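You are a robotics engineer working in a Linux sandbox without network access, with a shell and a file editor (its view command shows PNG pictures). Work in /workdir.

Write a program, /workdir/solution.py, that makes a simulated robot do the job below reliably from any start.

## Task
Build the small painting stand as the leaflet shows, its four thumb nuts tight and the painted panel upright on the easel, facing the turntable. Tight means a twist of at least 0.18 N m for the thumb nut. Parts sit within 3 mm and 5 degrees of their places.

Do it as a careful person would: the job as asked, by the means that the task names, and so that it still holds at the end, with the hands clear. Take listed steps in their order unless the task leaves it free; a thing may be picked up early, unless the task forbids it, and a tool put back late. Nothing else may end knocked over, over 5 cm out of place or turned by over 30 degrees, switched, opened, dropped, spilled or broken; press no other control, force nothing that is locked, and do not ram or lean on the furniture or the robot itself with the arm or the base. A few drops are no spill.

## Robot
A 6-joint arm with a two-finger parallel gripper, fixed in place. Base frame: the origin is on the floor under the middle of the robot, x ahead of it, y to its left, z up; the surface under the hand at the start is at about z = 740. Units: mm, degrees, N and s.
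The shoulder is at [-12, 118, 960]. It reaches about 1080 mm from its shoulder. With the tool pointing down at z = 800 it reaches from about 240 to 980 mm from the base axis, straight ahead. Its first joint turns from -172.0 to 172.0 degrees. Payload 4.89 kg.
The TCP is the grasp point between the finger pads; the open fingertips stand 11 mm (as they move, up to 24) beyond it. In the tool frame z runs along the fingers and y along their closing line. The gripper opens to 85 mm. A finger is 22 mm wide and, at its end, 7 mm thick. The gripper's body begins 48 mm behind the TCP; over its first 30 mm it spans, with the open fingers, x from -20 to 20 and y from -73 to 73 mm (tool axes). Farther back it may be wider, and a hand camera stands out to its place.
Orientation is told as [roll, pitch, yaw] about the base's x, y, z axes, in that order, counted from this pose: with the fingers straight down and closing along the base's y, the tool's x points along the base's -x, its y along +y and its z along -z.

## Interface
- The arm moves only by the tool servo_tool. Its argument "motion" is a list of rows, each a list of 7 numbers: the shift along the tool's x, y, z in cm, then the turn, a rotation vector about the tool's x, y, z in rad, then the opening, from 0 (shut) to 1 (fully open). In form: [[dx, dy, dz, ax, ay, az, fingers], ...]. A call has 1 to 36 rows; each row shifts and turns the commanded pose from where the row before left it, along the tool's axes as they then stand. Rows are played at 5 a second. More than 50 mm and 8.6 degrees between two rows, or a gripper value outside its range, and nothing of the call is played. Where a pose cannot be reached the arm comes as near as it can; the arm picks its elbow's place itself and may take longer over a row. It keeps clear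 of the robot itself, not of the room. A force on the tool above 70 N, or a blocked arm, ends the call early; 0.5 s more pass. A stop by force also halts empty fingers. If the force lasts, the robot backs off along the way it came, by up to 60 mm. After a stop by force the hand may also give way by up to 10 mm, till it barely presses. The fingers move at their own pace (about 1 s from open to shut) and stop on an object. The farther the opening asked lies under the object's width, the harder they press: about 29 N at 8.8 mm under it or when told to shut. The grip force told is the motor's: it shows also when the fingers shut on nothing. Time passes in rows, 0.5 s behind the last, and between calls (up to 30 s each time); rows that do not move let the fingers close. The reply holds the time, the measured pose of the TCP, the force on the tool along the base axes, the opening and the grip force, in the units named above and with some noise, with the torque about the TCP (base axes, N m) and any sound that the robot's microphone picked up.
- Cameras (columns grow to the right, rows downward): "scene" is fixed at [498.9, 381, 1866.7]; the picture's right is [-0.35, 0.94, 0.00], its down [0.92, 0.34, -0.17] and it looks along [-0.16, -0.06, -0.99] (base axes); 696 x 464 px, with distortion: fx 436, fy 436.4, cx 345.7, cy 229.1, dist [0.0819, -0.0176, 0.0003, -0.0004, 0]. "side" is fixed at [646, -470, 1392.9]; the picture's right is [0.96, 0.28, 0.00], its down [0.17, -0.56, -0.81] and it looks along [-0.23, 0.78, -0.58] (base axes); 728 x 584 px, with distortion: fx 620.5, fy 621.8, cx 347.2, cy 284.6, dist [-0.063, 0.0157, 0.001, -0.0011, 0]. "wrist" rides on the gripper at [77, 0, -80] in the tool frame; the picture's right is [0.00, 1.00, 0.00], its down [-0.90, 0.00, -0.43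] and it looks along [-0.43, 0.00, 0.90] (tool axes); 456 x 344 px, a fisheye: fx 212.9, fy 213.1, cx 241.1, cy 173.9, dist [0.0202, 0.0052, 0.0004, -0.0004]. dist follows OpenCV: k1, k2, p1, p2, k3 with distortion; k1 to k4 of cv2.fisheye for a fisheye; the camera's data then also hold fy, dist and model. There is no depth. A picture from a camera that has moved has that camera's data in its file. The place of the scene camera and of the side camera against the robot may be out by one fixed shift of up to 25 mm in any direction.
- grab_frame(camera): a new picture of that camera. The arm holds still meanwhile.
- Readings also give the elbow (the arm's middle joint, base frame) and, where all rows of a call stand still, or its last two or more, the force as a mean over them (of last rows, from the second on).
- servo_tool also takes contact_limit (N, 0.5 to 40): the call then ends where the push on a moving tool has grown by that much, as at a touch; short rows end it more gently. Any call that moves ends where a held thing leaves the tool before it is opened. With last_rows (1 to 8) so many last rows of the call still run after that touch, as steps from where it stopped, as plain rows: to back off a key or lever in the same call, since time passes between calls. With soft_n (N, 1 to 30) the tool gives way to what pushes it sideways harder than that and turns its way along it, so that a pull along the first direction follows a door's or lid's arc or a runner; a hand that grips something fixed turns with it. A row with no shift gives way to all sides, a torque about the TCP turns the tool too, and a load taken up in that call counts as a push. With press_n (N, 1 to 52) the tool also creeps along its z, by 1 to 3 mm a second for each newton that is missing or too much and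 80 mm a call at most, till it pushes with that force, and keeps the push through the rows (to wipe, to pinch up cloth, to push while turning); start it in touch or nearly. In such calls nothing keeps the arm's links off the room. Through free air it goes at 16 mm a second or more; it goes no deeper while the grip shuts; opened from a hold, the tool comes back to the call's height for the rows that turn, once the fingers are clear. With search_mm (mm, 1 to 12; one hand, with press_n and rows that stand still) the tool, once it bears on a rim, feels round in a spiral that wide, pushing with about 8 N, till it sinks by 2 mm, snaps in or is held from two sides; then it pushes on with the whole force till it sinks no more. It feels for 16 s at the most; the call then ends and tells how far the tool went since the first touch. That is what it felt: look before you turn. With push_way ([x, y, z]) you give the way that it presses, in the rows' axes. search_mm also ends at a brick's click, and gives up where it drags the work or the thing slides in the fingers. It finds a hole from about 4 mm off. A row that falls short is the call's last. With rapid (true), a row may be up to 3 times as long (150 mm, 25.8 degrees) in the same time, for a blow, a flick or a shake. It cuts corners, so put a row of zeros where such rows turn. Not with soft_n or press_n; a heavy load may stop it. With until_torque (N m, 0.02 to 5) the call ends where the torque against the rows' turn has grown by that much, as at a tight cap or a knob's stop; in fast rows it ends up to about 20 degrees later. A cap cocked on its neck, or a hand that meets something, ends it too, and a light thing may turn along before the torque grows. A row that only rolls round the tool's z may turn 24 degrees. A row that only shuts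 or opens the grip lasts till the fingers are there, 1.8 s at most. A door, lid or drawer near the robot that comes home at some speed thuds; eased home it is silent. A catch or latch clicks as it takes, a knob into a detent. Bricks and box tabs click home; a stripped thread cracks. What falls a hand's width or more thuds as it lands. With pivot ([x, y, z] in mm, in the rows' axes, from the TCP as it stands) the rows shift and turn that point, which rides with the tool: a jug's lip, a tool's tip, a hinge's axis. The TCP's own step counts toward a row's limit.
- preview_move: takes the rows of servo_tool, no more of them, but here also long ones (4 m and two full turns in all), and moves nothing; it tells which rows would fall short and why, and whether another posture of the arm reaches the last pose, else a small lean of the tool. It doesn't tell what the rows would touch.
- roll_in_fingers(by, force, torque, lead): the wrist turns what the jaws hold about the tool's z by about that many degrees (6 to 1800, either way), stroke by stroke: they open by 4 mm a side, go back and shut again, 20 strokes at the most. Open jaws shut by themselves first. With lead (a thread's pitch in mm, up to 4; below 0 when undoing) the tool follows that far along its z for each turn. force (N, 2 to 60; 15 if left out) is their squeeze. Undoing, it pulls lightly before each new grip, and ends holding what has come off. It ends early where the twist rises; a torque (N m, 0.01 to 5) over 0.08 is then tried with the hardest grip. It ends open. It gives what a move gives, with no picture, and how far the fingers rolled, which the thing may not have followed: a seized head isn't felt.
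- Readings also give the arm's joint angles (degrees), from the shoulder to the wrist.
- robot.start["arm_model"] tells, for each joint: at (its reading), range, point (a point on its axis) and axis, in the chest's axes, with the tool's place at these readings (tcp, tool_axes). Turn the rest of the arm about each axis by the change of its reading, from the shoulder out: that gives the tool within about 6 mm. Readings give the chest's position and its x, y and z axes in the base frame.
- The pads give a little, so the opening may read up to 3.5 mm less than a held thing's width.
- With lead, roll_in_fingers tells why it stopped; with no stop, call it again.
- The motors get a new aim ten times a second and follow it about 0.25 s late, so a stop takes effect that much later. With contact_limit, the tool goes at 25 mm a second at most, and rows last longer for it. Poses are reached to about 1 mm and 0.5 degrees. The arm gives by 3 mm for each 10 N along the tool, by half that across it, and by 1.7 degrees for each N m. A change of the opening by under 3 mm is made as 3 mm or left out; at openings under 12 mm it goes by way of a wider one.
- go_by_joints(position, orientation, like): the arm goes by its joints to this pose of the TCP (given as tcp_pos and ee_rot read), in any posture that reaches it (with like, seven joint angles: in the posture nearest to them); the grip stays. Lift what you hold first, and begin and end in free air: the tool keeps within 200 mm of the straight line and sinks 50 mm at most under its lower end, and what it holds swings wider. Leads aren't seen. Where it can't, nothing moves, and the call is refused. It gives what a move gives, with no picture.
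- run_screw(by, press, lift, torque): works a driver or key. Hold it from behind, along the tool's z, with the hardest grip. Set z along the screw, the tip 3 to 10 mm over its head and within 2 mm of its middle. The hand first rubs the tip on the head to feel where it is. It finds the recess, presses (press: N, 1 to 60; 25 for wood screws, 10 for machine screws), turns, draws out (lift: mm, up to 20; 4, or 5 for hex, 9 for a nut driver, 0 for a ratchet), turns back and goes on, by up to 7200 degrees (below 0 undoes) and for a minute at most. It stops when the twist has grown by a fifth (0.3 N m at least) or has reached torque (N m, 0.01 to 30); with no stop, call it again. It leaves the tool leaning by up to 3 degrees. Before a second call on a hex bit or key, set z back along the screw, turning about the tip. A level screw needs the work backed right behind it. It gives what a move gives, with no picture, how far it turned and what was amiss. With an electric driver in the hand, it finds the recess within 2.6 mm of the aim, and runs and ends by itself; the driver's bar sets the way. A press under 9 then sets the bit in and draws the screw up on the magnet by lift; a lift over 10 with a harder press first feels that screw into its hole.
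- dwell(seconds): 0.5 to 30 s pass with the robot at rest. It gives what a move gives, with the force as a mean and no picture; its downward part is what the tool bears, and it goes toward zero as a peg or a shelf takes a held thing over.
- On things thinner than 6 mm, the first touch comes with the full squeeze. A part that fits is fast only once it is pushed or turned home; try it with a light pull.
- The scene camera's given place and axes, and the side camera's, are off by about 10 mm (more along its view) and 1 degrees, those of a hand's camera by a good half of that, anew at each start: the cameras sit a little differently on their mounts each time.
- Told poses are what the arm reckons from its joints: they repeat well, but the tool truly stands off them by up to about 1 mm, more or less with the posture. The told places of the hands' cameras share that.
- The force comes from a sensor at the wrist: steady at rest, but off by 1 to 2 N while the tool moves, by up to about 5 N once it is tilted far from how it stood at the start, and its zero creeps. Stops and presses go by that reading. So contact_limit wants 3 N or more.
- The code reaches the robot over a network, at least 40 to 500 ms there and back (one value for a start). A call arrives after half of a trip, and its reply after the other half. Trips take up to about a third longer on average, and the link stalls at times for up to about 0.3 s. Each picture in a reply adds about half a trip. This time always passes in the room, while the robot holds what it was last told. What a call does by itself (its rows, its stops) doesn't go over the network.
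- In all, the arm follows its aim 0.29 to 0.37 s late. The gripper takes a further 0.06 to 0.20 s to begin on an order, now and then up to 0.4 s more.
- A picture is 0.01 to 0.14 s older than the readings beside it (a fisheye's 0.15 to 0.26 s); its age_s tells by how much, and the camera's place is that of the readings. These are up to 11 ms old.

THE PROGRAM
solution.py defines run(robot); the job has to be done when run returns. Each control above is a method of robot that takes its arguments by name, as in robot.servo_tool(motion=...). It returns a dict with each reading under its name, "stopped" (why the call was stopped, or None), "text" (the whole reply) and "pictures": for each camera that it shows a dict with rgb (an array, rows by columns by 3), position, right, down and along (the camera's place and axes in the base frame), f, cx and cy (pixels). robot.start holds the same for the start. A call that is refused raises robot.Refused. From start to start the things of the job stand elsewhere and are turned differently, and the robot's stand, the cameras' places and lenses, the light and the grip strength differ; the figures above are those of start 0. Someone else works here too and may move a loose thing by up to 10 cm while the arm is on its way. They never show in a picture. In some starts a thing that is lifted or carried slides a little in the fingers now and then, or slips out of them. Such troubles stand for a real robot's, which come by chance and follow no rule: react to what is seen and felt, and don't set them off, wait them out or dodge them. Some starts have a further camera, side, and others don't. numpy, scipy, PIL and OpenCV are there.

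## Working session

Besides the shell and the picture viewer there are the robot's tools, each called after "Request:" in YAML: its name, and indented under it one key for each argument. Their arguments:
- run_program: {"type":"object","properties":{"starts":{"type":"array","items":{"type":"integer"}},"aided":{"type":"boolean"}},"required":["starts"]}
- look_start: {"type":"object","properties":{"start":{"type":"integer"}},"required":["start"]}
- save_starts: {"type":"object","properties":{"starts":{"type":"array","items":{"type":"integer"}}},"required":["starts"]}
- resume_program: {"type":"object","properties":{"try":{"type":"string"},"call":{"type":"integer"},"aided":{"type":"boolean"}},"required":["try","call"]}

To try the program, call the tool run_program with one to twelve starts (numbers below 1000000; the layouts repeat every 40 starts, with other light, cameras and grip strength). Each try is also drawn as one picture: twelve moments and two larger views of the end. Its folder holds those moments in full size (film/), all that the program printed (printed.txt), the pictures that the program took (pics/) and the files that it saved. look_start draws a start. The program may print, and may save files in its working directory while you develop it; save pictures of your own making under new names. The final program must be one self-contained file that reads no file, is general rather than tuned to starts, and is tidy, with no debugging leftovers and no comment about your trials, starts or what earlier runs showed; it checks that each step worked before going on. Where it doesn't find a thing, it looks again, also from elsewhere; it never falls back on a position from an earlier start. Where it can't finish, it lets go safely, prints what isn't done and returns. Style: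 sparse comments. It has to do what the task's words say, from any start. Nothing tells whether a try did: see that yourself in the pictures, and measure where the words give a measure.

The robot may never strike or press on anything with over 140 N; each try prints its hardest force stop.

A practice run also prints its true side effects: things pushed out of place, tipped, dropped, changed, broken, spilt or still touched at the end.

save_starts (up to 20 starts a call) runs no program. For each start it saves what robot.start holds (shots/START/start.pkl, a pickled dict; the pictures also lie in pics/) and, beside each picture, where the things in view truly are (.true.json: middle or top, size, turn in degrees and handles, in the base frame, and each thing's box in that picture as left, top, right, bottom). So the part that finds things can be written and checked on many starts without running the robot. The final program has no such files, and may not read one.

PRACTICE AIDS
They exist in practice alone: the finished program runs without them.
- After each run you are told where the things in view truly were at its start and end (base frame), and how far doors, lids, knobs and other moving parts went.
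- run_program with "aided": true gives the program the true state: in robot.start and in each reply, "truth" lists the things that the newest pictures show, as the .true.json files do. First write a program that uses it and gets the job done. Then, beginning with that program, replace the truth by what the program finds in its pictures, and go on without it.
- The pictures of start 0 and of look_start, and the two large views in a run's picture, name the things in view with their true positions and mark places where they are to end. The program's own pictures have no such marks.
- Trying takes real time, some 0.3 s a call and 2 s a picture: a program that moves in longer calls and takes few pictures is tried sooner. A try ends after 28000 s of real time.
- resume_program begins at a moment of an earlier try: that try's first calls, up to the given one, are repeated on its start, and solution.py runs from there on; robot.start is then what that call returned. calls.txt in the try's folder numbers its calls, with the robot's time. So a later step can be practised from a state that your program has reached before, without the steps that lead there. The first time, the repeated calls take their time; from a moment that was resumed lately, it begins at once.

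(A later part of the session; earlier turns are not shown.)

```bash
cd /workdir && wc -l src/*.py && cat build.sh final.sh
```

```text
   241 src/a_geom.py
    24 src/a_zdebug.py
    50 src/b_parts.py
    46 src/base0.py
    95 src/c_hand.py
    42 src/cam0.py
   254 src/d_vision.py
    71 src/e_scan.py
    64 src/f_room.py
   161 src/g_arm.py
   259 src/h_survey.py
   267 src/i_grips.py
    14 src/j_steps.py
   300 src/k_work.py
   284 src/m_job.py
  2172 total
#!/bin/sh
# ./build.sh [extra file]  -> solution.py
cd /workdir
cat src/[a-y]_*.py $1 > solution.py
python3 -m py_compile solution.py
#!/bin/sh
# the program without debugging lines -> $1 (default solution.py)
cd /workdir
cat src/[a-y]_*.py | grep -v '#D$' > ${1:-solution.py}
python3 -m py_compile ${1:-solution.py}
```

```bash
cd /workdir && cat src/k_work.py
```

```text
# ---------------------------------------------------------------- looking, picking and placing

TABLE, TALLEST = 740, 190
SURE, TRUST = 0.6, 0.5
SLIDE = 12  # how far a part may have slid in the fingers unseen
EDGE_ON = ('rib', 'cheek', 'panel')  # held so that the camera sees little but their edge
SWEEPS = ((640, 300, 90), (560, 280, 0), (720, 280, -90))


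class Worker:
    def __init__(self, robot):
        self.arm = Arm(robot)
        self.room = Room(TABLE)
        self.held = self.hold = self.held_width = self.origin = None
        self.sweeps = itertools.cycle(SWEEPS)

    def points(self, opening=None):
        if self.held:
            return np.vstack([hand_skin(self.arm.width), apply(self.hold, self.held.shape.P)])
        return hand_skin(opening or self.arm.width)

    def obstacles(self):
        return Obstacles(self.room.solids(self.held), self.room.table)

    def travel(self, goal, opening=None, obstacles=None):
        """Goes to the goal by a clear way; empty fingers arrive with the given opening."""
        arm, opening = self.arm, None if self.held else opening
        arm.renew_aim()
        if opening and opening < arm.width - 2:
            arm.set_fingers(opening)
        path = arm.route(arm.aim, goal, self.points(), obstacles or self.obstacles())
        if not path:
            raise Trouble('there is no clear way')
        if arm.move(*path, step=48, rest=2):
            raise Trouble('the hand met something on its way')
        if opening and opening > arm.width + 2:
            arm.set_fingers(opening)
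        if self.held and arm.width < self.held_width - min(3.0, 0.7 * self.held_width):
            raise Slipped('it slipped out of the fingers')

    def sweep(self, azimuth, radius, height, roll):
        """Pictures of the whole work area, from above all that stands there."""
        views = []
        for offset in sorted(np.linspace(-41, 49, 8), reverse=heading(self.arm.aim[:3, 3]) >= azimuth - 10):
            self.travel(from_polar((radius, azimuth + offset, self.room.table + height, 0, 0, roll)), FULL_OPEN)
            views.append(self.arm.look())
        return views

    def survey(self):
        arm, room = self.arm, self.room
        room.things.clear()
        azimuth, above = heading(arm.pose[:3, 3]), Obstacles([], room.table + TALLEST)
        for offset in (0, -30, 30, -60, 60, None):
            view = arm.look()
            peaks = Chart([view], view.tool[:3, 3], 600, 4.0).peaks('base', UPRIGHT, room.table + 3, 3)
            fits = [Fit('base', T, [view], (15, 15, 15, 1.5, 1.5, 5), (8, 5, 3, 2)) for _, T in peaks]
            fits = [fit for fit in fits if fit.edge * min(1, fit.count / 280) > 0.8]
            if fits:
                break
            if offset is None:
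                raise Trouble('the base plate is not to be seen')
            self.travel(from_polar((640, azimuth + offset, room.table + 420, 0, 8, 0)), obstacles=above)
        base = best(fits).pose
        azimuth = heading(base[:3, 3])
        views = self.sweep(azimuth, *next(self.sweeps))
        for yaw, slant in ((70, 55), (20, 5), (-50, 50), (-110, 10), (-170, 35)):
            T = arm.viewpoint(base[:3, 3], azimuth + yaw, slant, (350 - slant) / np.cos(np.radians(slant)))
            if arm.route(arm.aim, T, self.points(), above):
                self.travel(T, obstacles=above)
                views.append(arm.look())
        take_stock(room, views, base)
        base, close = room.all('base')[0], []
        for _ in range(3):
            close.append(self.look_at('base', base.pose, close, base, distance=160))
        bodies = [(thing.kind, thing.pose) for thing in room.all('base', 'deck')]
        note('fix', arm.mount.fix, base.pose)  #D
        base.pose = levelled(calibrate(arm.mount, bodies, views + close)[0][0])
        note('fix', arm.mount.fix, base.pose)  #D

    def look_at(self, kind, T, earlier, *without, distance=None):
        """A close picture of the part at T, from another side than the earlier ones."""
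        arm, shape, obstacles = self.arm, SHAPES[kind], self.obstacles()
        target, P, options = apply(T, shape.middle), apply(T, shape.P[::len(shape.P) // 24]), []
        for yaw, slant, far in itertools.product(range(0, 360, 30), (14, 28, 42), (1, 1.3, 1.7, 2.2)):
            U = arm.viewpoint(target, yaw, slant, far * (distance or 150 + shape.radius))
            eye = (U @ CAMERA)[:3, 3]
            parallax = min([angle(eye - target, view.camera[:3, 3] - target) for view in earlier], default=50)
            options.append((apart(arm.aim, U)[1] / 100 + 2 * far + 4 * ramp(parallax, 50, 10), U, eye))
        options.sort(key=lambda option: option[0])
        hand = np.vstack([self.points(FULL_OPEN), hand_skin(20)])
        for allowed in (0.15, 0.5, 1):
            for _, U, eye in options:
                if arm.clearance(U, hand, obstacles) < 22:
                    continue
                hidden = np.any([other.hides(apply(inv(V), P), apply(inv(V), eye))
                                 for other, V in self.room.solids(self.held, *without)], axis=0)
                if hidden.mean() <= allowed and arm.route(arm.aim, U, self.points(), obstacles):
                    self.travel(U, FULL_OPEN)
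                    return arm.look()
        raise Trouble('it cannot be seen from anywhere')

    def inspect(self, thing):
        """Looks for the loose part where it is thought to be and round there; true if it is found."""
        views = [self.look_at(thing.kind, thing.pose, [], thing)]
        for _ in range(3):
            views.append(self.look_at(thing.kind, thing.pose, views, thing))
            fit, before = identify(self.room, thing, views), thing.middle
            note('inspect', thing.kind, fit)  #D
            if not fit or fit.score < 0.3:
                break
            thing.pose = painted_first(fit.pose, views, thing.pose) if thing.kind == 'panel' else fit.pose
            if np.linalg.norm(thing.middle - before) > 30:
                views = [self.look_at(thing.kind, thing.pose, [], thing)]
            elif fit.score > SURE:
                return True
        return False

    def search(self, kind):
        """Looks over the whole table again and enters the likely places of a part, one by one."""
        room = self.room
        middle = room.all('base')[0].middle
        for sweep in SWEEPS:
            chart = Chart(self.sweep(heading(middle), *sweep), unit(middle * (1, 1, 0)) * 580, 620, 2.5)
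            tried = []
            for fit in find_loose(room, chart, kind, 5 + len(room.all(kind))):
                p = apply(fit.pose, SHAPES[kind].middle)
                if len(tried) < 4 and fit.score > 0.35 and all(np.linalg.norm(p - q) > 40 for q in tried) and not intrudes(room, fit):
                    tried.append(p)
                    note('candidate', kind, fit)  #D
                    yield room.add(kind, fit.pose)

    def find(self, kind):
        """A loose part of the kind, seen from close by; the one with the most room above it comes first."""
        def awkward(thing):
            return thing.tries, -Obstacles(self.room.solids(thing)).gap(thing.middle[None] + (0, 0, 90), 90)

        known = sorted((thing for thing in self.room.all(kind) if not thing.seat), key=awkward)
        for thing in itertools.chain(known, self.search(kind)):
            if np.hypot(*thing.middle[:2]) < 1080 and self.inspect(thing):
                return thing
            self.room.things.remove(thing)
        raise Lost('it is not to be found')

    def pick(self, thing, plan):
        arm, grip, T = self.arm, plan.grip, plan.pick @ plan.grip.pose
        lying = plan.source.raising[0] if plan.source.raising else plan.pick
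        thing.failed_grips.append(T)
        self.travel(backed(hooked(T, plan.source)), plan.pick_opening)
        fit = Fit(thing.kind, lying, [arm.look()], (1, 1, 0.3, 0.1, 0.1, 0.01 if thing.shape.round else 0.5),
                  others=self.room.solids(thing))
        note('pick', fit, plan.cost, grip.pose, T, len(plan.source.raising), plan.place)  #D
        if fit.count > 20 and fit.score < 0.45 and (thing.kind not in FAINT or fit.edge < 0.5):
            raise Trouble('it is no longer where it was')
        stages = [hooked(T, plan.source, stage, 0) for stage in range(len(plan.source.raising))]
        start, *stages, T = between(lying, fit.pose, TRUST) @ inv(lying) @ [hooked(T, plan.source), *stages, T]
        if (arm.move(backed(start, 30), contact_limit=10) or arm.move(backed(start, 6), contact_limit=8)
                or arm.move(start, step=2, contact_limit=8, rest=1)):
            note('touch', to_twist(inv(start) @ arm.pose), arm.force)  #D
            if apart(arm.pose, start)[0] > 3:
                arm.move(backed(start), rest=2)
                raise Trouble('the fingers met something')
        if stages:
            arm.move(*stages, T, step=5, rest=2)
        arm.set_fingers(0)
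        arm.play([arm.row()] * 2)
        note('grip', arm.width, arm.squeeze, arm.force, to_twist(inv(T) @ arm.pose))  #D
        if not -3.8 < arm.width - grip.width < 1.5:
            arm.set_fingers(max(plan.pick_opening, arm.width + 6))
            arm.move(backed(T), rest=2)
            raise Trouble('the grip missed it')
        thing.failed_grips.pop()
        error = to_twist(inv(arm.pose) @ T) * (1, 0, 1, 0, 1, 0)
        self.held, self.hold, self.held_width = thing, from_twist(error) @ inv(grip.pose), arm.width
        sunk = self.room.floor(thing.middle, thing) - apply(fit.pose, thing.shape.P)[:, 2].min()
        self.origin = (plan.pick if stages else fit.pose), sunk * (sunk > 3), plan.pick_opening
        arm.move(shifted(T, 15 * upward(plan.pick)), step=8)
        arm.move(shifted(T, 35 * upward(plan.pick)))

    def shove(self, thing, planner):
        """Pushes a part that cannot be gripped where it is to where it can."""
        arm, found = self.arm, plan_shove(self.arm, self.room, thing, planner)
        if not found:
            raise Trouble(f'there is no room to grip the {thing.kind}')
        T, shift = found
        note('shove', T, shift)  #D
        self.travel(shifted(T, 40 * Z))
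        arm.set_fingers(0)
        if not arm.move(T, step=5, contact_limit=6, rest=1):
            arm.move(shifted(T, shift), step=5, contact_limit=10, rest=1)
            thing.pose = shifted(thing.pose, unit(shift) * max(0, (arm.pose[:3, 3] - T[:3, 3]) @ unit(shift) - 4))
        note('shoved', arm.pose, arm.force)  #D
        clear = shifted(arm.aim, -3 * unit(shift))
        arm.move(clear, shifted(clear, 40 * Z), rest=2)

    def measure_hold(self, view):
        """Finds how the part really sits in the fingers; it may have slid there."""
        kind, pads, T = self.held.kind, view.tool @ pose((0, 0, 16)), view.tool @ self.hold
        if kind in EDGE_ON:
            return

        def fitted(slide, sigma, reaches):
            return Fit(kind, shifted(T, -slide * Z), [view], sigma, reaches, about=pads)

        fit = fitted(0, (1, 0.7, 0.03, 0.1, 0.2, 0.3), (6, 4, 3, 2, 1.5))
        slid = max((fitted(slide, (1.5, 0.7, 1.5, 0.3, 0.3 if self.held.shape.round else 2, 0.4), (5, 3, 2, 1.5))
                    for slide in (0, 4, 8)), key=lambda fit: fit.edge)
        note('hold', fit, slid, to_twist(inv(T) @ slid.pose))  #D
        if slid.edge > fit.edge + 0.15 or slid.edge > max(0.7, fit.edge) and max(apart(fit.pose, slid.pose)) > 2.5:
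            self.hold = inv(view.tool) @ slid.pose
        elif fit.edge > 0.5:
            self.hold = between(self.hold, inv(view.tool) @ fit.pose, 1 if max(abs(fit.change)) > 1.5 else TRUST)

    def in_slot(self, up):
        """Whether the held plate, let down as far as it goes, meets a wall on both sides."""
        arm = self.arm
        start = shifted(arm.pose, 0.6 * up)
        walls = 0
        for side in (1, -1):
            arm.move(start, rest=1)
            walls += bool(arm.move(start @ pose((0, 2.5 * side, 0)), step=0.6, contact_limit=3.5, rest=1))
            note('probe', walls, to_twist(inv(start) @ arm.pose), arm.force)  #D
        arm.move(start, rest=1)
        return walls == 2

    def lower(self, place, depth, search):
        """Lets the held part down into its place, feeling for the opening where it meets a rim; true if it is in."""
        arm, up = self.arm, upward(place)
        T = place @ inv(self.hold)

        def short():
            return (arm.pose[:3, 3] - T[:3, 3]) @ up

        def push(rows, newtons, **options):
            way = [float(v) for v in -up @ arm.pose[:3, :3]]
            arm.play([arm.row()] * rows, press_n=newtons, push_way=way, **options)
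            note('push', options, said(arm.reply), short(), to_twist(inv(place) @ arm.pose @ self.hold), arm.force)  #D

        stopped = arm.move(shifted(T, (depth + 4) * up), contact_limit=8, rest=2)
        note('entry', bool(stopped), short(), to_twist(inv(place) @ arm.pose @ self.hold), arm.force)  #D
        if stopped and short() > depth + SLIDE:
            return False
        if not stopped:
            stopped = arm.move(shifted(T, -8 * up), step=1.5, contact_limit=6)
        note('down', bool(stopped), short(), to_twist(inv(place) @ arm.pose @ self.hold), arm.force, arm.torque)  #D
        if not depth or short() < 1.8:
            return True
        inside = max(2, depth - 3)
        push(6, 12 if short() < inside else 8)
        if short() < inside or self.held.kind in EDGE_ON and short() < SLIDE and self.in_slot(up):
            return True
        for _ in range(2):
            before = short()
            push(10, 12, search_mm=search)
            if short() < max(inside, before - depth + 1.5):
                return True
        return False

    def release(self, opening):
        arm, thing = self.arm, self.held
        thing.pose, self.held = arm.pose @ self.hold, None
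        arm.set_fingers(opening)
        arm.move(backed(arm.aim), rest=2)

    def hover(self, place, depth):
        """Carries the held part to just above its place and takes a picture there."""
        self.travel(shifted(place, (depth + 15) * upward(place)) @ inv(self.hold))
        view = self.arm.look()
        self.measure_hold(view)
        return view

    def set_down(self, place, depth, opening):
        self.hover(place, depth)
        if not self.lower(place, depth, 3):
            self.arm.move(shifted(self.arm.aim, (depth + 15) * upward(place)), rest=2)
            raise Trouble('it cannot be set down')
        self.release(opening)

    def recover(self, trouble):
        """Leaves the hand empty and in free air."""
        arm = self.arm
        if self.held and not isinstance(trouble, Slipped):
            try:
                return self.set_down(*self.origin)
            except Slipped:
                pass
            except Trouble:
                drop = apply(arm.aim, self.points())[:, 2].min() - self.room.table
                with contextlib.suppress(Trouble):
                    arm.move(shifted(arm.aim, -drop * Z), contact_limit=5)
        thing, self.held = self.held, None
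        if thing:
            thing.pose, thing.tries = arm.pose @ self.hold, thing.tries - 1
            thing.pose = resting(thing.kind, thing.pose[:3, :3], *thing.middle[:2], self.room.floor(thing.middle, thing))
        if arm.opening < arm.width + 2:
            arm.set_fingers(arm.width + 12)
        arm.move(shifted(arm.aim, 50 * Z), contact_limit=15, rest=2)
        if thing:
            self.inspect(thing)
```

```bash
cd /workdir && cat src/m_job.py
```

```text
# ---------------------------------------------------------------- the job

PITCH, NUT_GRIP, NUT_OPENING = 1.0, 28.4, 36
SNUG, JAMMED, TIGHT = 0.07, 0.15, (0.26, 0.22, 0.195)
PLANAR = np.array([1, 1, 0, 0, 0, 1])


class Builder(Worker):
    tight = False

    def seat(self, step):
        return self.room.all(step.support)[0].pose @ step.seat

    def built(self):
        return [thing for thing in self.room.things if thing.seat or thing.kind == 'base']

    def shift_stand(self, change):
        for thing in self.built():
            thing.pose = rigid(change @ thing.pose)

    def follow_stand(self, views, wide=False):
        """Refits the stand's top plate and moves all that is built along with it; false if it is not there."""
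        room, built = self.room, self.built()
        plate = next((deck for deck in room.all('deck') if deck.seat), room.all('base')[0])
        around = room.solids(self.held, *built)
        if self.held:
            around += [(self.held.shape, view.tool @ self.hold) for view in views]
        guesses = [plate.pose]
        if wide:
            chart = Chart(views, plate.middle, 300, 3.0)
            guesses += [T if T[:3, 0] @ plate.pose[:3, 0] > 0 else T @ HALF_TURN
                        for _, T in chart.peaks(plate.kind, UPRIGHT, plate.pose[2, 3] - 8, 2)]

        def fitted(T):
            on_it = [(shape, T @ inv(plate.pose) @ U) for shape, U in room.solids(plate, *set(room.things) - set(built))]
            return Fit(plate.kind, T, views, (2 + 6 * wide, 2 + 6 * wide, 0.5, 0.02, 0.02, 1 + 4 * wide),
                       (9, 7, 5, 3, 2, 1.5) if wide else (2.5, 1.5, 1.5), around + on_it)

        fit = max(map(fitted, guesses), key=lambda fit: fit.edge)
        note('stand', plate.kind, fit)  #D
        if fit.count < 60:
            return not wide
        change = to_twist(inv(plate.pose) @ fit.pose) * PLANAR
        shift = np.linalg.norm(change[:2])
        if fit.edge < 0.45 + 0.1 * wide or shift > 1.5 and not wide:
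            return False
        self.shift_stand(plate.pose @ from_twist(change * (1 if wide or shift > 0.8 else TRUST)) @ inv(plate.pose))
        return True

    def find_stand(self):
        base, views = self.room.all('base')[0], []
        for _ in range(3):
            views.append(self.look_at('base', shifted(base.pose, 30 * Z), views, base, *self.room.all('deck')))
            if len(views) > 1 and self.follow_stand(views, wide=True):
                return
        raise Trouble('the stand is not to be seen')

    def insert(self, step, plan):
        on_stand = inv(self.seat(step)) @ plan.place
        for search in (3, 4, 6):
            if self.follow_stand([self.hover(self.seat(step) @ on_stand, step.depth)]):
                place = self.seat(step) @ on_stand
                if self.lower(place, step.depth, search):
                    return self.release(plan.place_opening)
                self.arm.move(shifted(self.arm.aim, (step.depth + 15) * upward(place)), step=10, rest=2)
            self.find_stand()
        raise Trouble('it does not go in')

    def sits(self, thing, step, views):
        """Whether the views show the part in its place; it is entered there if they do."""
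        T, faint = self.seat(step), step.kind in FAINT
        fit = Fit(step.kind, T, views, (3, 3, 1, 1, 1, 0.01 if thing.shape.round else 1),
                  (3, 2, 1.5) if faint else (5, 3, 2, 1.5), self.room.solids(thing))
        note('check', step.kind, fit, inv(T) @ thing.pose)  #D
        aside, height, tilt = np.linalg.norm(fit.change[:2]), abs(fit.change[2]), np.linalg.norm(fit.change[3:5])
        if fit.count < 25:
            return thing.seat is step and len(views) > 2
        if (fit.edge < (0.45 if faint else 0.6) or aside > (7 if step.kind == 'deck' else 2.8)
                or height > 2.8 or tilt > 3):
            return False
        error = to_twist(inv(T) @ fit.pose) * PLANAR * (step.kind in ('deck', 'ring'))
        thing.pose, thing.seat = T @ from_twist(np.clip(error, -0.6, 0.6)), step
        if step.kind == 'deck':
            self.shift_stand(T @ from_twist(error) @ inv(thing.pose))
        return True

    def confirm(self, thing, step):
        """Looks whether the part sits in its place, from further sides if need be."""
        views = [self.arm.look()]
        if step.kind != 'deck' and not self.follow_stand(views):
            self.find_stand()
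        while not self.sits(thing, step, views):
            if len(views) == 3:
                raise Trouble('it does not sit in its place')
            views.append(self.look_at(step.kind, self.seat(step), views, thing))

    def set_aside(self, thing, planner, plan):
        """Sets a part down elsewhere, or pushes it if there is no plan for that."""
        if plan:
            self.pick(thing, plan)
            self.set_down(plan.place, plan.seat.depth, plan.place_opening)
        else:
            self.shove(thing, planner)
        if not self.inspect(thing):
            raise Trouble(f'the {thing.kind} is not where it was put')

    def clear_way(self, step):
        """Sets aside the loose parts that would be hit or covered in this step."""
        place = Obstacles([(SHAPES[step.kind], self.seat(step))])

        def in_the_way(thing):
            P = apply(thing.pose, thing.shape.P)
            return not thing.seat and min(place.gap(P + rise * Z, 9) for rise in range(0, 50, 8)) < 8

        for thing in self.room.all(*STOCK.keys() - {step.kind}):
            if in_the_way(thing) and self.inspect(thing):
                planner = functools.partial(plan_aside, self.arm, self.room, thing)
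                for _ in range(3):
                    if in_the_way(thing):
                        note('aside', thing.kind)  #D
                        self.set_aside(thing, planner, planner())

    def fit_part(self, step):
        self.clear_way(step)
        thing = self.find(step.kind)
        thing.tries += 1
        if any(max(apart(T, self.seat(step))) < 3 + 5 * thing.shape.round for T in twins(step.kind, thing.pose)):
            try:
                return self.confirm(thing, step)
            except Trouble:
                pass
        for _ in range(5):
            seat = Seat(self.seat(step), step.depth)
            planner = functools.partial(plan_move, self.arm, self.room, thing, seat)
            plan = planner()
            if plan and plan.seat is seat:
                self.pick(thing, plan)
                self.insert(step, plan)
                return self.confirm(thing, step)
            self.set_aside(thing, planner, plan)
        raise Trouble('no grip suits it')

    def reach_nut(self, nut):
        """Puts the open fingers round a nut on its stud; returns the angle that they are free to turn."""
        arm, skin = self.arm, hand_skin(NUT_OPENING)
        T = tool_pose(apply(nut.pose, (0, 0, NUT_GRIP)), heading(nut.pose[:3, 3]))
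        last_joint = arm.linkage.solve(T)[0][5]
        around = Obstacles(self.room.solids(*self.room.all('base', 'deck', 'ring', 'nut', 'rib')))
        poses = [T @ pose(R=turn(Z, q - last_joint)) for q in range(-160, 161, 5)]
        gaps = [arm.clearance(U, skin, around) for U in poses]
        strokes = [(least, [k for k, _ in run]) for least in (3, 5, 8, 14)
                   for clear, run in itertools.groupby(enumerate(gaps), lambda gap: gap[1] > least) if clear]
        _, stroke = max(strokes, key=lambda s: np.sqrt(s[0]) * (len(s[1]) - 1), default=(0, []))
        if len(stroke) < 4:
            raise Trouble('there is no room to turn it')
        self.travel(backed(poses[stroke[0]], 35), NUT_OPENING)
        if arm.move(poses[stroke[0]], contact_limit=8, rest=1):
            raise Trouble('the fingers met something')
        return 5 * (len(stroke) - 1)

    def gap_under(self, nut):
        return nut.pose[2, 3] - self.seat(nut.seat)[2, 3] + THREAD

    def turn_nut(self, nut, degrees, torque, step):
        """Turns a nut stroke by stroke; returns how far it went and whether it took the torque."""
        arm, stroke = self.arm, min(self.reach_nut(nut), 35 * step)
        start, top, total, firm = arm.aim, nut.pose[2, 3], 0, False
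        while total < degrees - 10 and not firm:
            if total:
                arm.play(arm.rolling(-stroke))
                arm.move(shifted(start, (nut.pose[2, 3] - top) * Z), rest=1)
            arm.set_fingers(0)
            if abs(arm.width - 25) > 3:
                raise Trouble('the fingers missed a nut')
            before = arm.reply['joint angles'][6]
            rows = arm.rolling(min(stroke, degrees - total), step) + [arm.row()]
            firm = 'torque' in (arm.play(rows, until_torque=torque) or '')
            turned = arm.reply['joint angles'][6] - before
            note('turn', turned, arm.force, arm.torque * 10, arm.width) if firm or step < 20 else 0  #D
            if not firm and turned < min(stroke, degrees - total) - 10:
                raise Trouble('the hand could not turn')
            total += turned
            nut.pose = shifted(nut.pose, -Z * min(PITCH * turned / 360, self.gap_under(nut) + 0.5))
            arm.set_fingers(NUT_OPENING)
        arm.aim, arm.aim_known = arm.pose, False
        arm.move(backed(arm.aim, 35), rest=1)
        note('turned', torque, total, firm, self.gap_under(nut))  #D
        return total, firm

    def run_down(self, nut):
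        degrees = (self.gap_under(nut) - 0.4) / PITCH * 360
        if degrees > 20 and self.turn_nut(nut, degrees, JAMMED, 23)[1] and self.gap_under(nut) > 1.5:
            raise Trouble('a nut jams on its thread')

    def make_snug(self, nut):
        if not self.turn_nut(nut, 720, SNUG, 8)[1]:
            raise Trouble('a nut does not come down')

    def draw_up(self, nut):
        """Turns a snug nut until it takes the torque, or a smaller one where the fingers slip; returns the turn."""
        total = 0
        for torque in TIGHT:
            turned, firm = self.turn_nut(nut, 150, torque, 2)
            total += turned
            if firm:
                return total
        raise Trouble('a nut does not take the torque')

    def tighten(self):
        """Runs all four nuts down and then draws them up crosswise: one alone would lever the deck up."""
        nuts = [nut for k in (4, 7, 5, 6) for nut in self.room.all('nut') if nut.seat is STEPS[k]]
        for job in (self.run_down, self.make_snug):
            for nut in nuts:
                self.attempt(job, nut)
        for done in range(1, 6):
            turned = max([self.attempt(self.draw_up, nut) for nut in nuts])
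            if done > 1 and turned < (8 if done == 2 else 35):
                break
        self.tight = True

    def survey_stand(self):
        deck, views = self.room.all('deck')[0], []
        for _ in range(3):
            views.append(self.look_at('deck', deck.pose, views, *self.built(), distance=280))
        if not self.follow_stand(views):
            self.find_stand()
        return views

    def review(self):
        """Looks once more at the parts that aren't bolted down, and puts back what has left its place."""
        views = self.attempt(self.survey_stand)
        for step in STEPS[BOLTED:]:
            thing = next(thing for thing in self.room.things if thing.seat is step)
            try:
                if not self.sits(thing, step, views):
                    self.confirm(thing, step)
            except Trouble:
                thing.seat = None
                self.attempt(self.fit_part, step)

    def attempt(self, job, *arguments):
        for tries_left in reversed(range(5)):
            try:
                return job(*arguments)
            except Trouble as trouble:
                note('TROUBLE', repr(trouble))  #D
                with contextlib.suppress(Trouble):
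                    self.recover(trouble)
                if isinstance(trouble, Lost) or not tries_left:
                    raise

    def build(self):
        self.attempt(self.survey)
        for step in STEPS:
            if step is STEPS[BOLTED]:
                save(self, 'tighten')  #D
                self.tighten()
            save(self, step.kind)  #D
            self.attempt(self.fit_part, step)
        save(self, 'review')  #D
        self.review()
        save(self, 'end')  #D

    def undone(self):
        missing = collections.Counter(step.kind for step in STEPS
                                      if not any(thing.seat is step for thing in self.room.things))
        return [f'fitting {count} x {kind}' for kind, count in missing.items()] + ['tightening the nuts'] * (not self.tight)

    def park(self):
        self.travel(from_polar((560, heading(self.arm.pose[:3, 3]), self.room.table + 340, 0, 0, 0)), FULL_OPEN)


def run(robot):
    robot = Spy(robot)  #D
    builder = Builder(robot)
    try:
        builder.build()
        print('The painting stand is built.')
    except Trouble as trouble:
        print(f'Stopped, as {trouble}. Not done: {", ".join(builder.undone() or ["the last check"])}.')
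    with contextlib.suppress(Trouble):
        builder.park()
```

```bash
cd /workdir && cat src/i_grips.py src/j_steps.py src/f_room.py
```

```text
# ---------------------------------------------------------------- choosing a grip

Grip = collections.namedtuple('Grip', 'pose width cost')
Seat = collections.namedtuple('Seat', 'pose depth raising', defaults=[0, ()])
Plan = collections.namedtuple('Plan', 'cost grip source pick pick_opening seat place place_opening')

# A point between the pads, the closing line, the width there, how far the fingertips may pass the point
# (None for a plate that lies flat and is taken by its edges) and a cost.
HOLDS = {
    'rib': [((0, y, 16), X, 6, 6, abs(y) / 20) for y in (0, -15, 15, -30, 30, -45, 45, -58, 58)]
    + [((0, y, 13), Z, 26, None, 3) for y in (0, -18, 18, -68, 68)],
    'cheek': [((0, 9, 100), X, 6, 6, 0), ((0, 7, 85), X, 6, 6, 0.2), ((0, 5, 66), X, 6, 6, 1),
              ((0, 4.5, 62), unit(Y - 0.108 * Z), 33, None, 3)]
    + [((0, y, z), X, 6, 6, 4) for y, z in ((-8, 45), (13, 60), (30, 28), (-28, 8), (3, 4))],
    'bar': [((x, 0, 14), Y, 6, 6, abs(x) / 20) for x in (0, -15, 15, -30, 30, -42, 42, -52, 52)]
    + [((x, 0, 20), Y, 6, 1, 8 + abs(x) / 20) for x in (0, -25, 25, -48, 48)]
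    + [((x, 0, 11), Z, 22, None, 3 + abs(x) / 50) for x in (0, -30, 30, -60, 60)],
    'panel': [((x, 0, 160), Y, 4, 10, abs(x) / 20) for x in (0, -25, 25)] + [((0, 0, 170), Y, 4, 6, 3)]
    + [((x, 0, z), Y, 4, 6, 3 + abs(z - 100) / 40) for x in (-55.5, 55.5) for z in (30, 65, 100, 130, 160)],
    'deck': [((0, 2, -4), X, 24, 8, 0)],
    'ring': [((-0.5, 0, -3), X, 31, 2.2, 0), ((46, -40, -3), Y, 64, 2.2, 2)]
    + [((-0.5, y, -3), X, 31, 2.2, 1) for y in (-78, 78)],
    'nut': [((0, 0, 10), X, 26, 5.5, 0)],
    'cup': [((0, 0, 40), X, 50, 8, 0)],
    'dish': [((0, 0, 13), X, 51.4, 4, 0)],
    'turntable': [((0, 0, 14), X, 54, 3.5, 0)],
}
BACK_OFF, HOOK_OPENING, STAND_RADIUS = 60, 32, 175


@functools.cache
def grips(kind):
    found, shape = [], SHAPES[kind]
    for point, closing, width, depth, cost in HOLDS[kind]:
        across, tip = unit(np.cross(closing, Y if abs(closing[0]) > 0.9 else X)), tip_reach(width)
        pad = np.array([(x, width / 2 - 1, tip - z) for x in range(-9, 10, 2) for z in np.arange(0.5, 30)])
        ways = [closing] if shape.round else [closing, -closing]
        shorts = (0,) if depth is None else (0, 2.5, 5) if depth > 2.5 else (0, 1.5)
        for degrees, y, short in itertools.product(range(0, 360, 10), ways, shorts):
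            z = turn(closing, degrees) @ across
            T = pose(point + ((depth or 0) - short - tip) * z, np.c_[np.cross(y, z), y, z])
            if depth is None:
                down = shape.axes[2] * np.sign(shape.axes[2] @ z)
                T = shifted(T, down * (shape.half - 1 - (apply(T, hand_skin(width)) @ down).max()))
            area = 2 * min((shape.distance(apply(T, pad * (1, side, 1))) < 0).sum() for side in (1, -1))
            free = area > 24 and shape.distance(apply(T, hand_skin(width + 8))).min() > 1
            if free and (kind not in ('deck', 'ring') or z[2] < -0.999):
                found.append(Grip(T, width, cost + 0.6 * short + 3 * ramp(area, 90, 24)))
    return found


def twins(kind, T):
    """The poses that leave the part looking the same."""
    if SHAPES[kind].round:
        if T[2, 2] < 0.999:
            T = T @ pose(R=turn(Z, heading(T[2, :2]) - 90))
        return [T @ pose(R=turn(Z, spin)) for spin in range(0, 360, 15)]
    return [T, T @ HALF_TURN] if kind in ('rib', 'bar') else [T]


def upward(T):
    """The way that a part leaves its place."""
    return T[:3, 2] if T[2, 2] > 0.95 else Z


def backed(T, distance=BACK_OFF):
    return T @ pose((0, 0, -distance))


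def sources(thing):
    """Where a part can be gripped: as it lies, or a flat panel after one finger has raised an edge of it."""
    T, seats = thing.pose, [Seat(thing.pose)]
    if thing.kind == 'panel' and abs(T[2, 1]) > 0.9:
        for out, hinge in ((X, -63.5 * X), (-X, 63.5 * X), (Z, 0 * Z), (-Z, 178 * Z)):
            axis, slope = np.cross(out, Y) * np.sign(T[2, 1]), 90 - angle(T[:3, :3] @ out, Z)
            for degrees in (36, 45, 54):
                stages = [T @ pose(hinge, turn(axis, a)) @ pose(-hinge) for a in np.linspace(0, degrees - slope, 5)]
                seats.append(Seat(stages[-1], 0, stages[:-1]))
    return seats


def hooked(T, seat, stage=0, gap=2.5):
    """The tool pose with the lower finger under the edge, at a stage of raising the panel to be gripped at T."""
    if not seat.raising:
        return T
    line = apply(inv(seat.pose) @ T, np.outer(range(24), Z))
    edge = line[np.argmax(SHAPES['panel'].distance(line) < 0)]
    return shifted(T, apply(seat.raising[stage], edge) - apply(seat.pose, edge)
                   + (HOOK_OPENING / 2 - 2 - gap) * T[:3, 1] * np.sign(T[2, 1]))


class Access:
    """The ways that the hand can get at a part in any of the given seats."""

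    def __init__(self, arm, room, thing, seats, lean_limit=72, lean_cost=0.05):
        self.arm, self.shape, self.grips, self.check = arm, thing.shape, grips(thing.kind), functools.cache(self.check)
        self.obstacles = Obstacles(room.solids(thing), room.table)
        self.options = [(seat, U) for seat in seats for U in twins(thing.kind, seat.pose)]
        tools = np.array([U for _, U in self.options]) @ np.array([grip.pose for grip in self.grips])[:, None]
        lean = np.degrees(np.arccos(np.clip(-tools[..., 2, 2], -1, 1)))
        roll = np.degrees(np.arctan2(tools[..., 1, 0], tools[..., 0, 0])
                          - np.arctan2(tools[..., 1, 3], tools[..., 0, 3]))
        lowest = np.array([(T[:, 2, :3] @ hand_skin(grip.width + 8)[::3].T).min(1) + T[:, 2, 3]
                           for T, grip in zip(tools, self.grips)])
        self.costs = np.where((lean < lean_limit) & (lowest > room.table + 0.5),
                              lean * lean_cost + np.abs(wrap(roll - 180)) / 400, np.inf)
        for bad in thing.failed_grips:
            alike = np.abs((tools[..., :3, 1:3] * bad[:3, 1:3]).sum(-2)).min(-1) > 0.92
            self.costs += 3 * alike * (np.linalg.norm(tools[..., :3, 3] - bad[:3, 3], axis=-1) < 12)

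    def check(self, g, n):
        """The cost of a tight fit and the opening to come in with."""
        grip, (seat, U) = self.grips[g], self.options[n]
        T, found = hooked(U @ grip.pose, seat), (np.inf, None)
        if self.obstacles.gap(apply(T, hand_skin(grip.width + 8)[::23]), 1) < 0.5:
            return found
        if seat.raising and self.shape.distance(apply(inv(seat.raising[0]) @ T, hand_skin(HOOK_OPENING))).min() < 1.5:
            return found
        others = [backed(T), shifted(U @ grip.pose, 35 * upward(U)), backed(T, 25)]
        if not all(self.arm.clearance(V, np.zeros((1, 3)), self.obstacles, 2) > -9 for V in others[:2] + [T]):
            return found
        if T[2, 2] > -0.97:
            above = (shifted(V, rise * Z) for V in others[:2] for rise in (45, 100))
            others += filter(self.arm.linkage.solve, above)
        for extra, play in [(0, HOOK_OPENING - grip.width)] if seat.raising else [(0, 14), (1, 8)]:
            opening = min(grip.width + play, FULL_OPEN)
            skin = hand_skin(opening)
            gap = self.arm.clearance(T, skin, self.obstacles, 6)
            if gap > 0.5:
                gap = min(gap, self.obstacles.gap(apply(U @ grip.pose, hand_skin(grip.width)), 6),
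                          *(self.arm.clearance(V, skin, self.obstacles, 8) - 1 for V in others))
            if gap > 0.5:
                found = min(found, (extra + 2.5 * ramp(gap, 5, 0.5), opening))
            if gap > 3.5 or gap < -3:
                break
        return found

    def best(self, g):
        """For grip number g: the cost, the opening and the number of the option."""
        found = (np.inf, None, None)
        for n in np.argsort(self.costs[g])[:40]:
            if self.costs[g, n] >= found[0] - 0.3:
                break
            cost, opening = self.check(g, n)
            if cost + self.costs[g, n] < found[0]:
                found = (cost + self.costs[g, n], opening, n)
        return found

    def rule_out(self, seat):
        self.costs[:, [other is seat for other, _ in self.options]] = np.inf


def plan_transfer(source, target):
    """The cheapest way to take a part from where it lies to one of the target's seats, or None."""
    floor = source.costs.min(1) + target.costs.min(1) + [grip.cost for grip in source.grips]
    plan = None
    for g in np.argsort(floor):
        if floor[g] >= (plan.cost - 0.3 if plan else np.inf):
            break
        pick_cost, pick_opening, m = source.best(g)
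        if pick_opening:
            place_cost, place_opening, n = target.best(g)
            cost = source.grips[g].cost + pick_cost + place_cost
            if place_opening and (not plan or cost < plan.cost):
                plan = Plan(cost, source.grips[g], *source.options[m], pick_opening, *target.options[n], place_opening)
    return plan


def stations(room, thing):
    """Places to set a part down for a new grip, as lists of seats, the more upright ones first."""
    kind, shape, obstacles = thing.kind, thing.shape, Obstacles(room.solids(thing))
    rack, stand, spots = room.all('rack')[0].pose, room.all('base')[0].middle, []
    for x, y, space in sorted(room.spots, key=lambda s: abs(np.hypot(*s[:2]) - 600) / 4 - min(s[2], 110)):
        if len(spots) < 4 and all(np.hypot(x - a, y - b) > 90 for a, b in spots):
            gap = obstacles.gap(np.array([(x, y, room.table + 8)]), 200)
            if min(space, gap - 10, np.hypot(x - stand[0], y - stand[1]) - STAND_RADIUS) > shape.radius:
                spots.append((x, y))

    def on_table(R, yaws):
        return [Seat(resting(kind, turn(Z, yaw) @ R, x, y, room.table)) for x, y in spots for yaw in yaws]

    def in_rack(places, depth):
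        parts = Obstacles(room.solids(thing, *room.all('rack')))
        return [Seat(rack @ T, depth) for T in places if parts.gap(apply(rack @ T, shape.P)) > 5]

    if shape.round:
        return [on_table(UPRIGHT, [0]), on_table(ON_SIDE, range(0, 360, 30))]
    own_places = [T for other, T in RACK_PLACES if other == kind]
    as_it_lies = on_table(thing.pose[:3, :3], range(0, 360, 30))
    if kind in ('cheek', 'panel'):
        return [in_rack(own_places, 13), as_it_lies]
    if kind in ('bar', 'rib'):
        lying = UPRIGHT if kind == 'bar' else turn(Z, 90)
        on_end = [resting(kind, turn(Y, a) @ lying, x, *BAR_SLOTS[0][1:3, 3]) for x in (0, -30, 30) for a in (90, -90)]
        return [in_rack(own_places or BAR_SLOTS[:1], 7), on_table(UPRIGHT, range(0, 180, 30)), in_rack(on_end, 7),
                as_it_lies]
    return [as_it_lies]


def plan_move(arm, room, thing, seat):
    """The first move of a chain that ends in the seat; on the way the part may be set down for a new grip."""
    ladder = [[seat]] + [seats for seats in stations(room, thing) if seats]

    @functools.cache
    def target(rung):
        if rung:
            return Access(arm, room, thing, ladder[rung])
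        return Access(arm, room, thing, ladder[0], {'nut': 3, 'panel': 95}.get(thing.kind, 24), 0.15)

    def first_move(starts, rungs):
        source = Access(arm, room, thing, starts)
        for rung, _ in itertools.product(range(rungs), range(12)):
            plan = plan_transfer(source, target(rung))
            if plan and (rung == 0 or first_move([plan.seat], rung)):
                return plan
            if plan:
                target(rung).rule_out(plan.seat)
        return None

    return first_move(sources(thing), len(ladder))


def plan_aside(arm, room, thing):
    source = Access(arm, room, thing, sources(thing))
    plans = (plan_transfer(source, Access(arm, room, thing, seats)) for seats in stations(room, thing) if seats)
    return next(filter(None, plans), None)


def pushers(thing, way):
    """Poses of the shut fingers just behind a part and just above its floor, the more upright ones first."""
    P, skin = apply(thing.pose, thing.shape.P), hand_skin(0)
    side = np.cross(Z, way)
    for lean, aside, yaw in itertools.product((0, 12, 25), (0, 4, -4), range(0, 360, 90)):
        for axis in (side, -side, way, -way)[:4 if lean else 1]:
            T = pose(R=turn(axis, lean) @ tool_pose(0, heading(way) + yaw)[:3, :3])
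            T = shifted(T, thing.middle + aside * side - tip_reach(0) * T[:3, 2])
            T = shifted(T, Z * (P[:, 2].min() + 1.3 - apply(T, skin)[:, 2].min()))
            for _ in range(100):
                gap = thing.shape.distance(apply(inv(thing.pose) @ T, skin)).min()
                if gap > 3.5 and (apply(T, (0, 0, tip_reach(0))) - thing.middle) @ way < -8:
                    yield T
                    break
                T = shifted(T, -max(1, 3 - gap) * way)


def plan_shove(arm, room, thing, planner):
    """A push after which the planner finds a grip, as the tool's pose at its start and its shift; or None."""
    start, middle, obstacles = thing.pose, thing.middle, Obstacles(room.solids(thing), room.table)
    P, floor = apply(start, thing.shape.P) + 2.5 * Z, room.floor(middle, thing)
    yaw = heading(min(start[:3, :3].T, key=lambda axis: abs(axis[2])))
    ways = [turn(Z, yaw + k) @ X for k in range(0, 360, 45 if thing.shape.round else 90)]
    tools = [list(pushers(thing, way)) for way in ways]
    for length, (way, poses) in itertools.product((27, 35, 45, 70, 100, 140), zip(ways, tools)):
        shifts, beyond = np.linspace(0, length, length // 10 + 2)[:, None] * way, middle + (length + 12) * way
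        if (not room.over_table(beyond, 15) or room.floor(beyond, thing) != floor
                or min(obstacles.gap(P + d, 2) for d in shifts) < min(0, obstacles.gap(P) - 0.5)):
            continue
        T = next((T for T in poses if all(arm.clearance(U, hand_skin(0), obstacles, 2) > 0.6 for U in
                                          [shifted(T, d) for d in (*shifts, 40 * Z, shifts[-1] + 40 * Z)])), None)
        thing.pose = shifted(start, shifts[-1])
        possible = T is not None and planner()
        thing.pose = start
        if possible:
            return T, (length + 4) * way
    return None


# ---------------------------------------------------------------- the leaflet's steps

Step = collections.namedtuple('Step', 'kind support seat depth')
STEPS = ([Step('rib', 'base', pose((x, 0, 0)), 5) for x in (70, -70)]
         + [Step('deck', 'base', pose((0, 0, DECK_TOP)), 27), Step('ring', 'base', pose((70, 0, RING_TOP)), 19)]
         + [Step('nut', 'base', pose((x, y, z + THREAD)), STUD - THREAD) for x, y, z in NUT_SEATS]
         + [Step('cheek', 'deck', pose((x, CHEEK_Y, 0)), 12) for x in (48, -48)]
         + [Step('bar', 'deck', pose((0, CHEEK_Y + y, z)), 20) for y, z in ((28.9, 28), (10.5, 100))]
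         + [Step('cup', 'ring', pose((46, -40, -26)), 26), Step('dish', 'ring', pose((40, 40, -6)), 6),
            Step('turntable', 'deck', pose((0, -58, -8)), 8),
            Step('panel', 'deck', pose((0, 35.6, 10.4), turn(X, -EASEL_LEAN)), 18)])
BOLTED = 8  # the nuts are tightened after so many steps


# ---------------------------------------------------------------- what stands on the table

class Trouble(Exception):
    """A step didn't go as planned."""


class Thing:
    def __init__(self, kind, T):
        self.kind, self.shape, self.pose = kind, SHAPES[kind], T
        self.seat, self.tries, self.failed_grips = None, 0, []

    @property
    def middle(self):
        return apply(self.pose, self.shape.middle)


class Room:
    def __init__(self, table):
        self.table, self.top, self.things, self.spots = table, None, [], np.zeros((0, 3))

    def add(self, kind, T):
        self.things.append(Thing(kind, T))
        return self.things[-1]

    def all(self, *kinds):
        return [thing for thing in self.things if thing.kind in kinds]

    def solids(self, *without):
        things = [thing for thing in self.things if thing not in without]
        return ([(thing.shape, thing.pose) for thing in things]
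                + [(SHAPES['stud'], thing.pose @ pose(p)) for thing in things if thing.kind == 'base'
                   for p in NUT_SEATS])

    def over_table(self, P, margin=0):
        axes, low, high = self.top
        return ((P[..., :2] @ axes > low + margin) & (P[..., :2] @ axes < high - margin)).all(-1)

    def floor(self, p, *without):
        """The height of what a small thing at p would stand on."""
        tops = [thing.pose[2, 3] for thing in self.all('base', 'deck', 'rack', 'board') if thing not in without
                and (np.abs(apply(inv(thing.pose), p)[:2]) < thing.shape.high[:2]).all()]
        return max(tops, default=self.table)


class Obstacles:
    def __init__(self, solids, table=-np.inf):
        self.solids, self.table = [(shape, inv(T)) for shape, T in solids], table
        corners = [apply(T, list(itertools.product(*zip(shape.low, shape.high)))) for shape, T in solids]
        self.low = np.array([c.min(0) for c in corners]).reshape(-1, 3)
        self.high = np.array([c.max(0) for c in corners]).reshape(-1, 3)

    def gap(self, P, limit=25.0):
        """The least distance of the points from any obstacle, up to limit."""
        gap = min(limit, P[:, 2].min() - self.table)
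        near = ((self.low < P.max(0) + limit) & (self.high > P.min(0) - limit)).all(1)
        for k in np.flatnonzero(near):
            shape, to_shape = self.solids[k]
            q, pad = apply(to_shape, P), max(gap, 0)
            q = q[((q > shape.low - pad) & (q < shape.high + pad)).all(1)]
            if len(q):
                gap = min(gap, shape.distance(q).min())
        return gap
```

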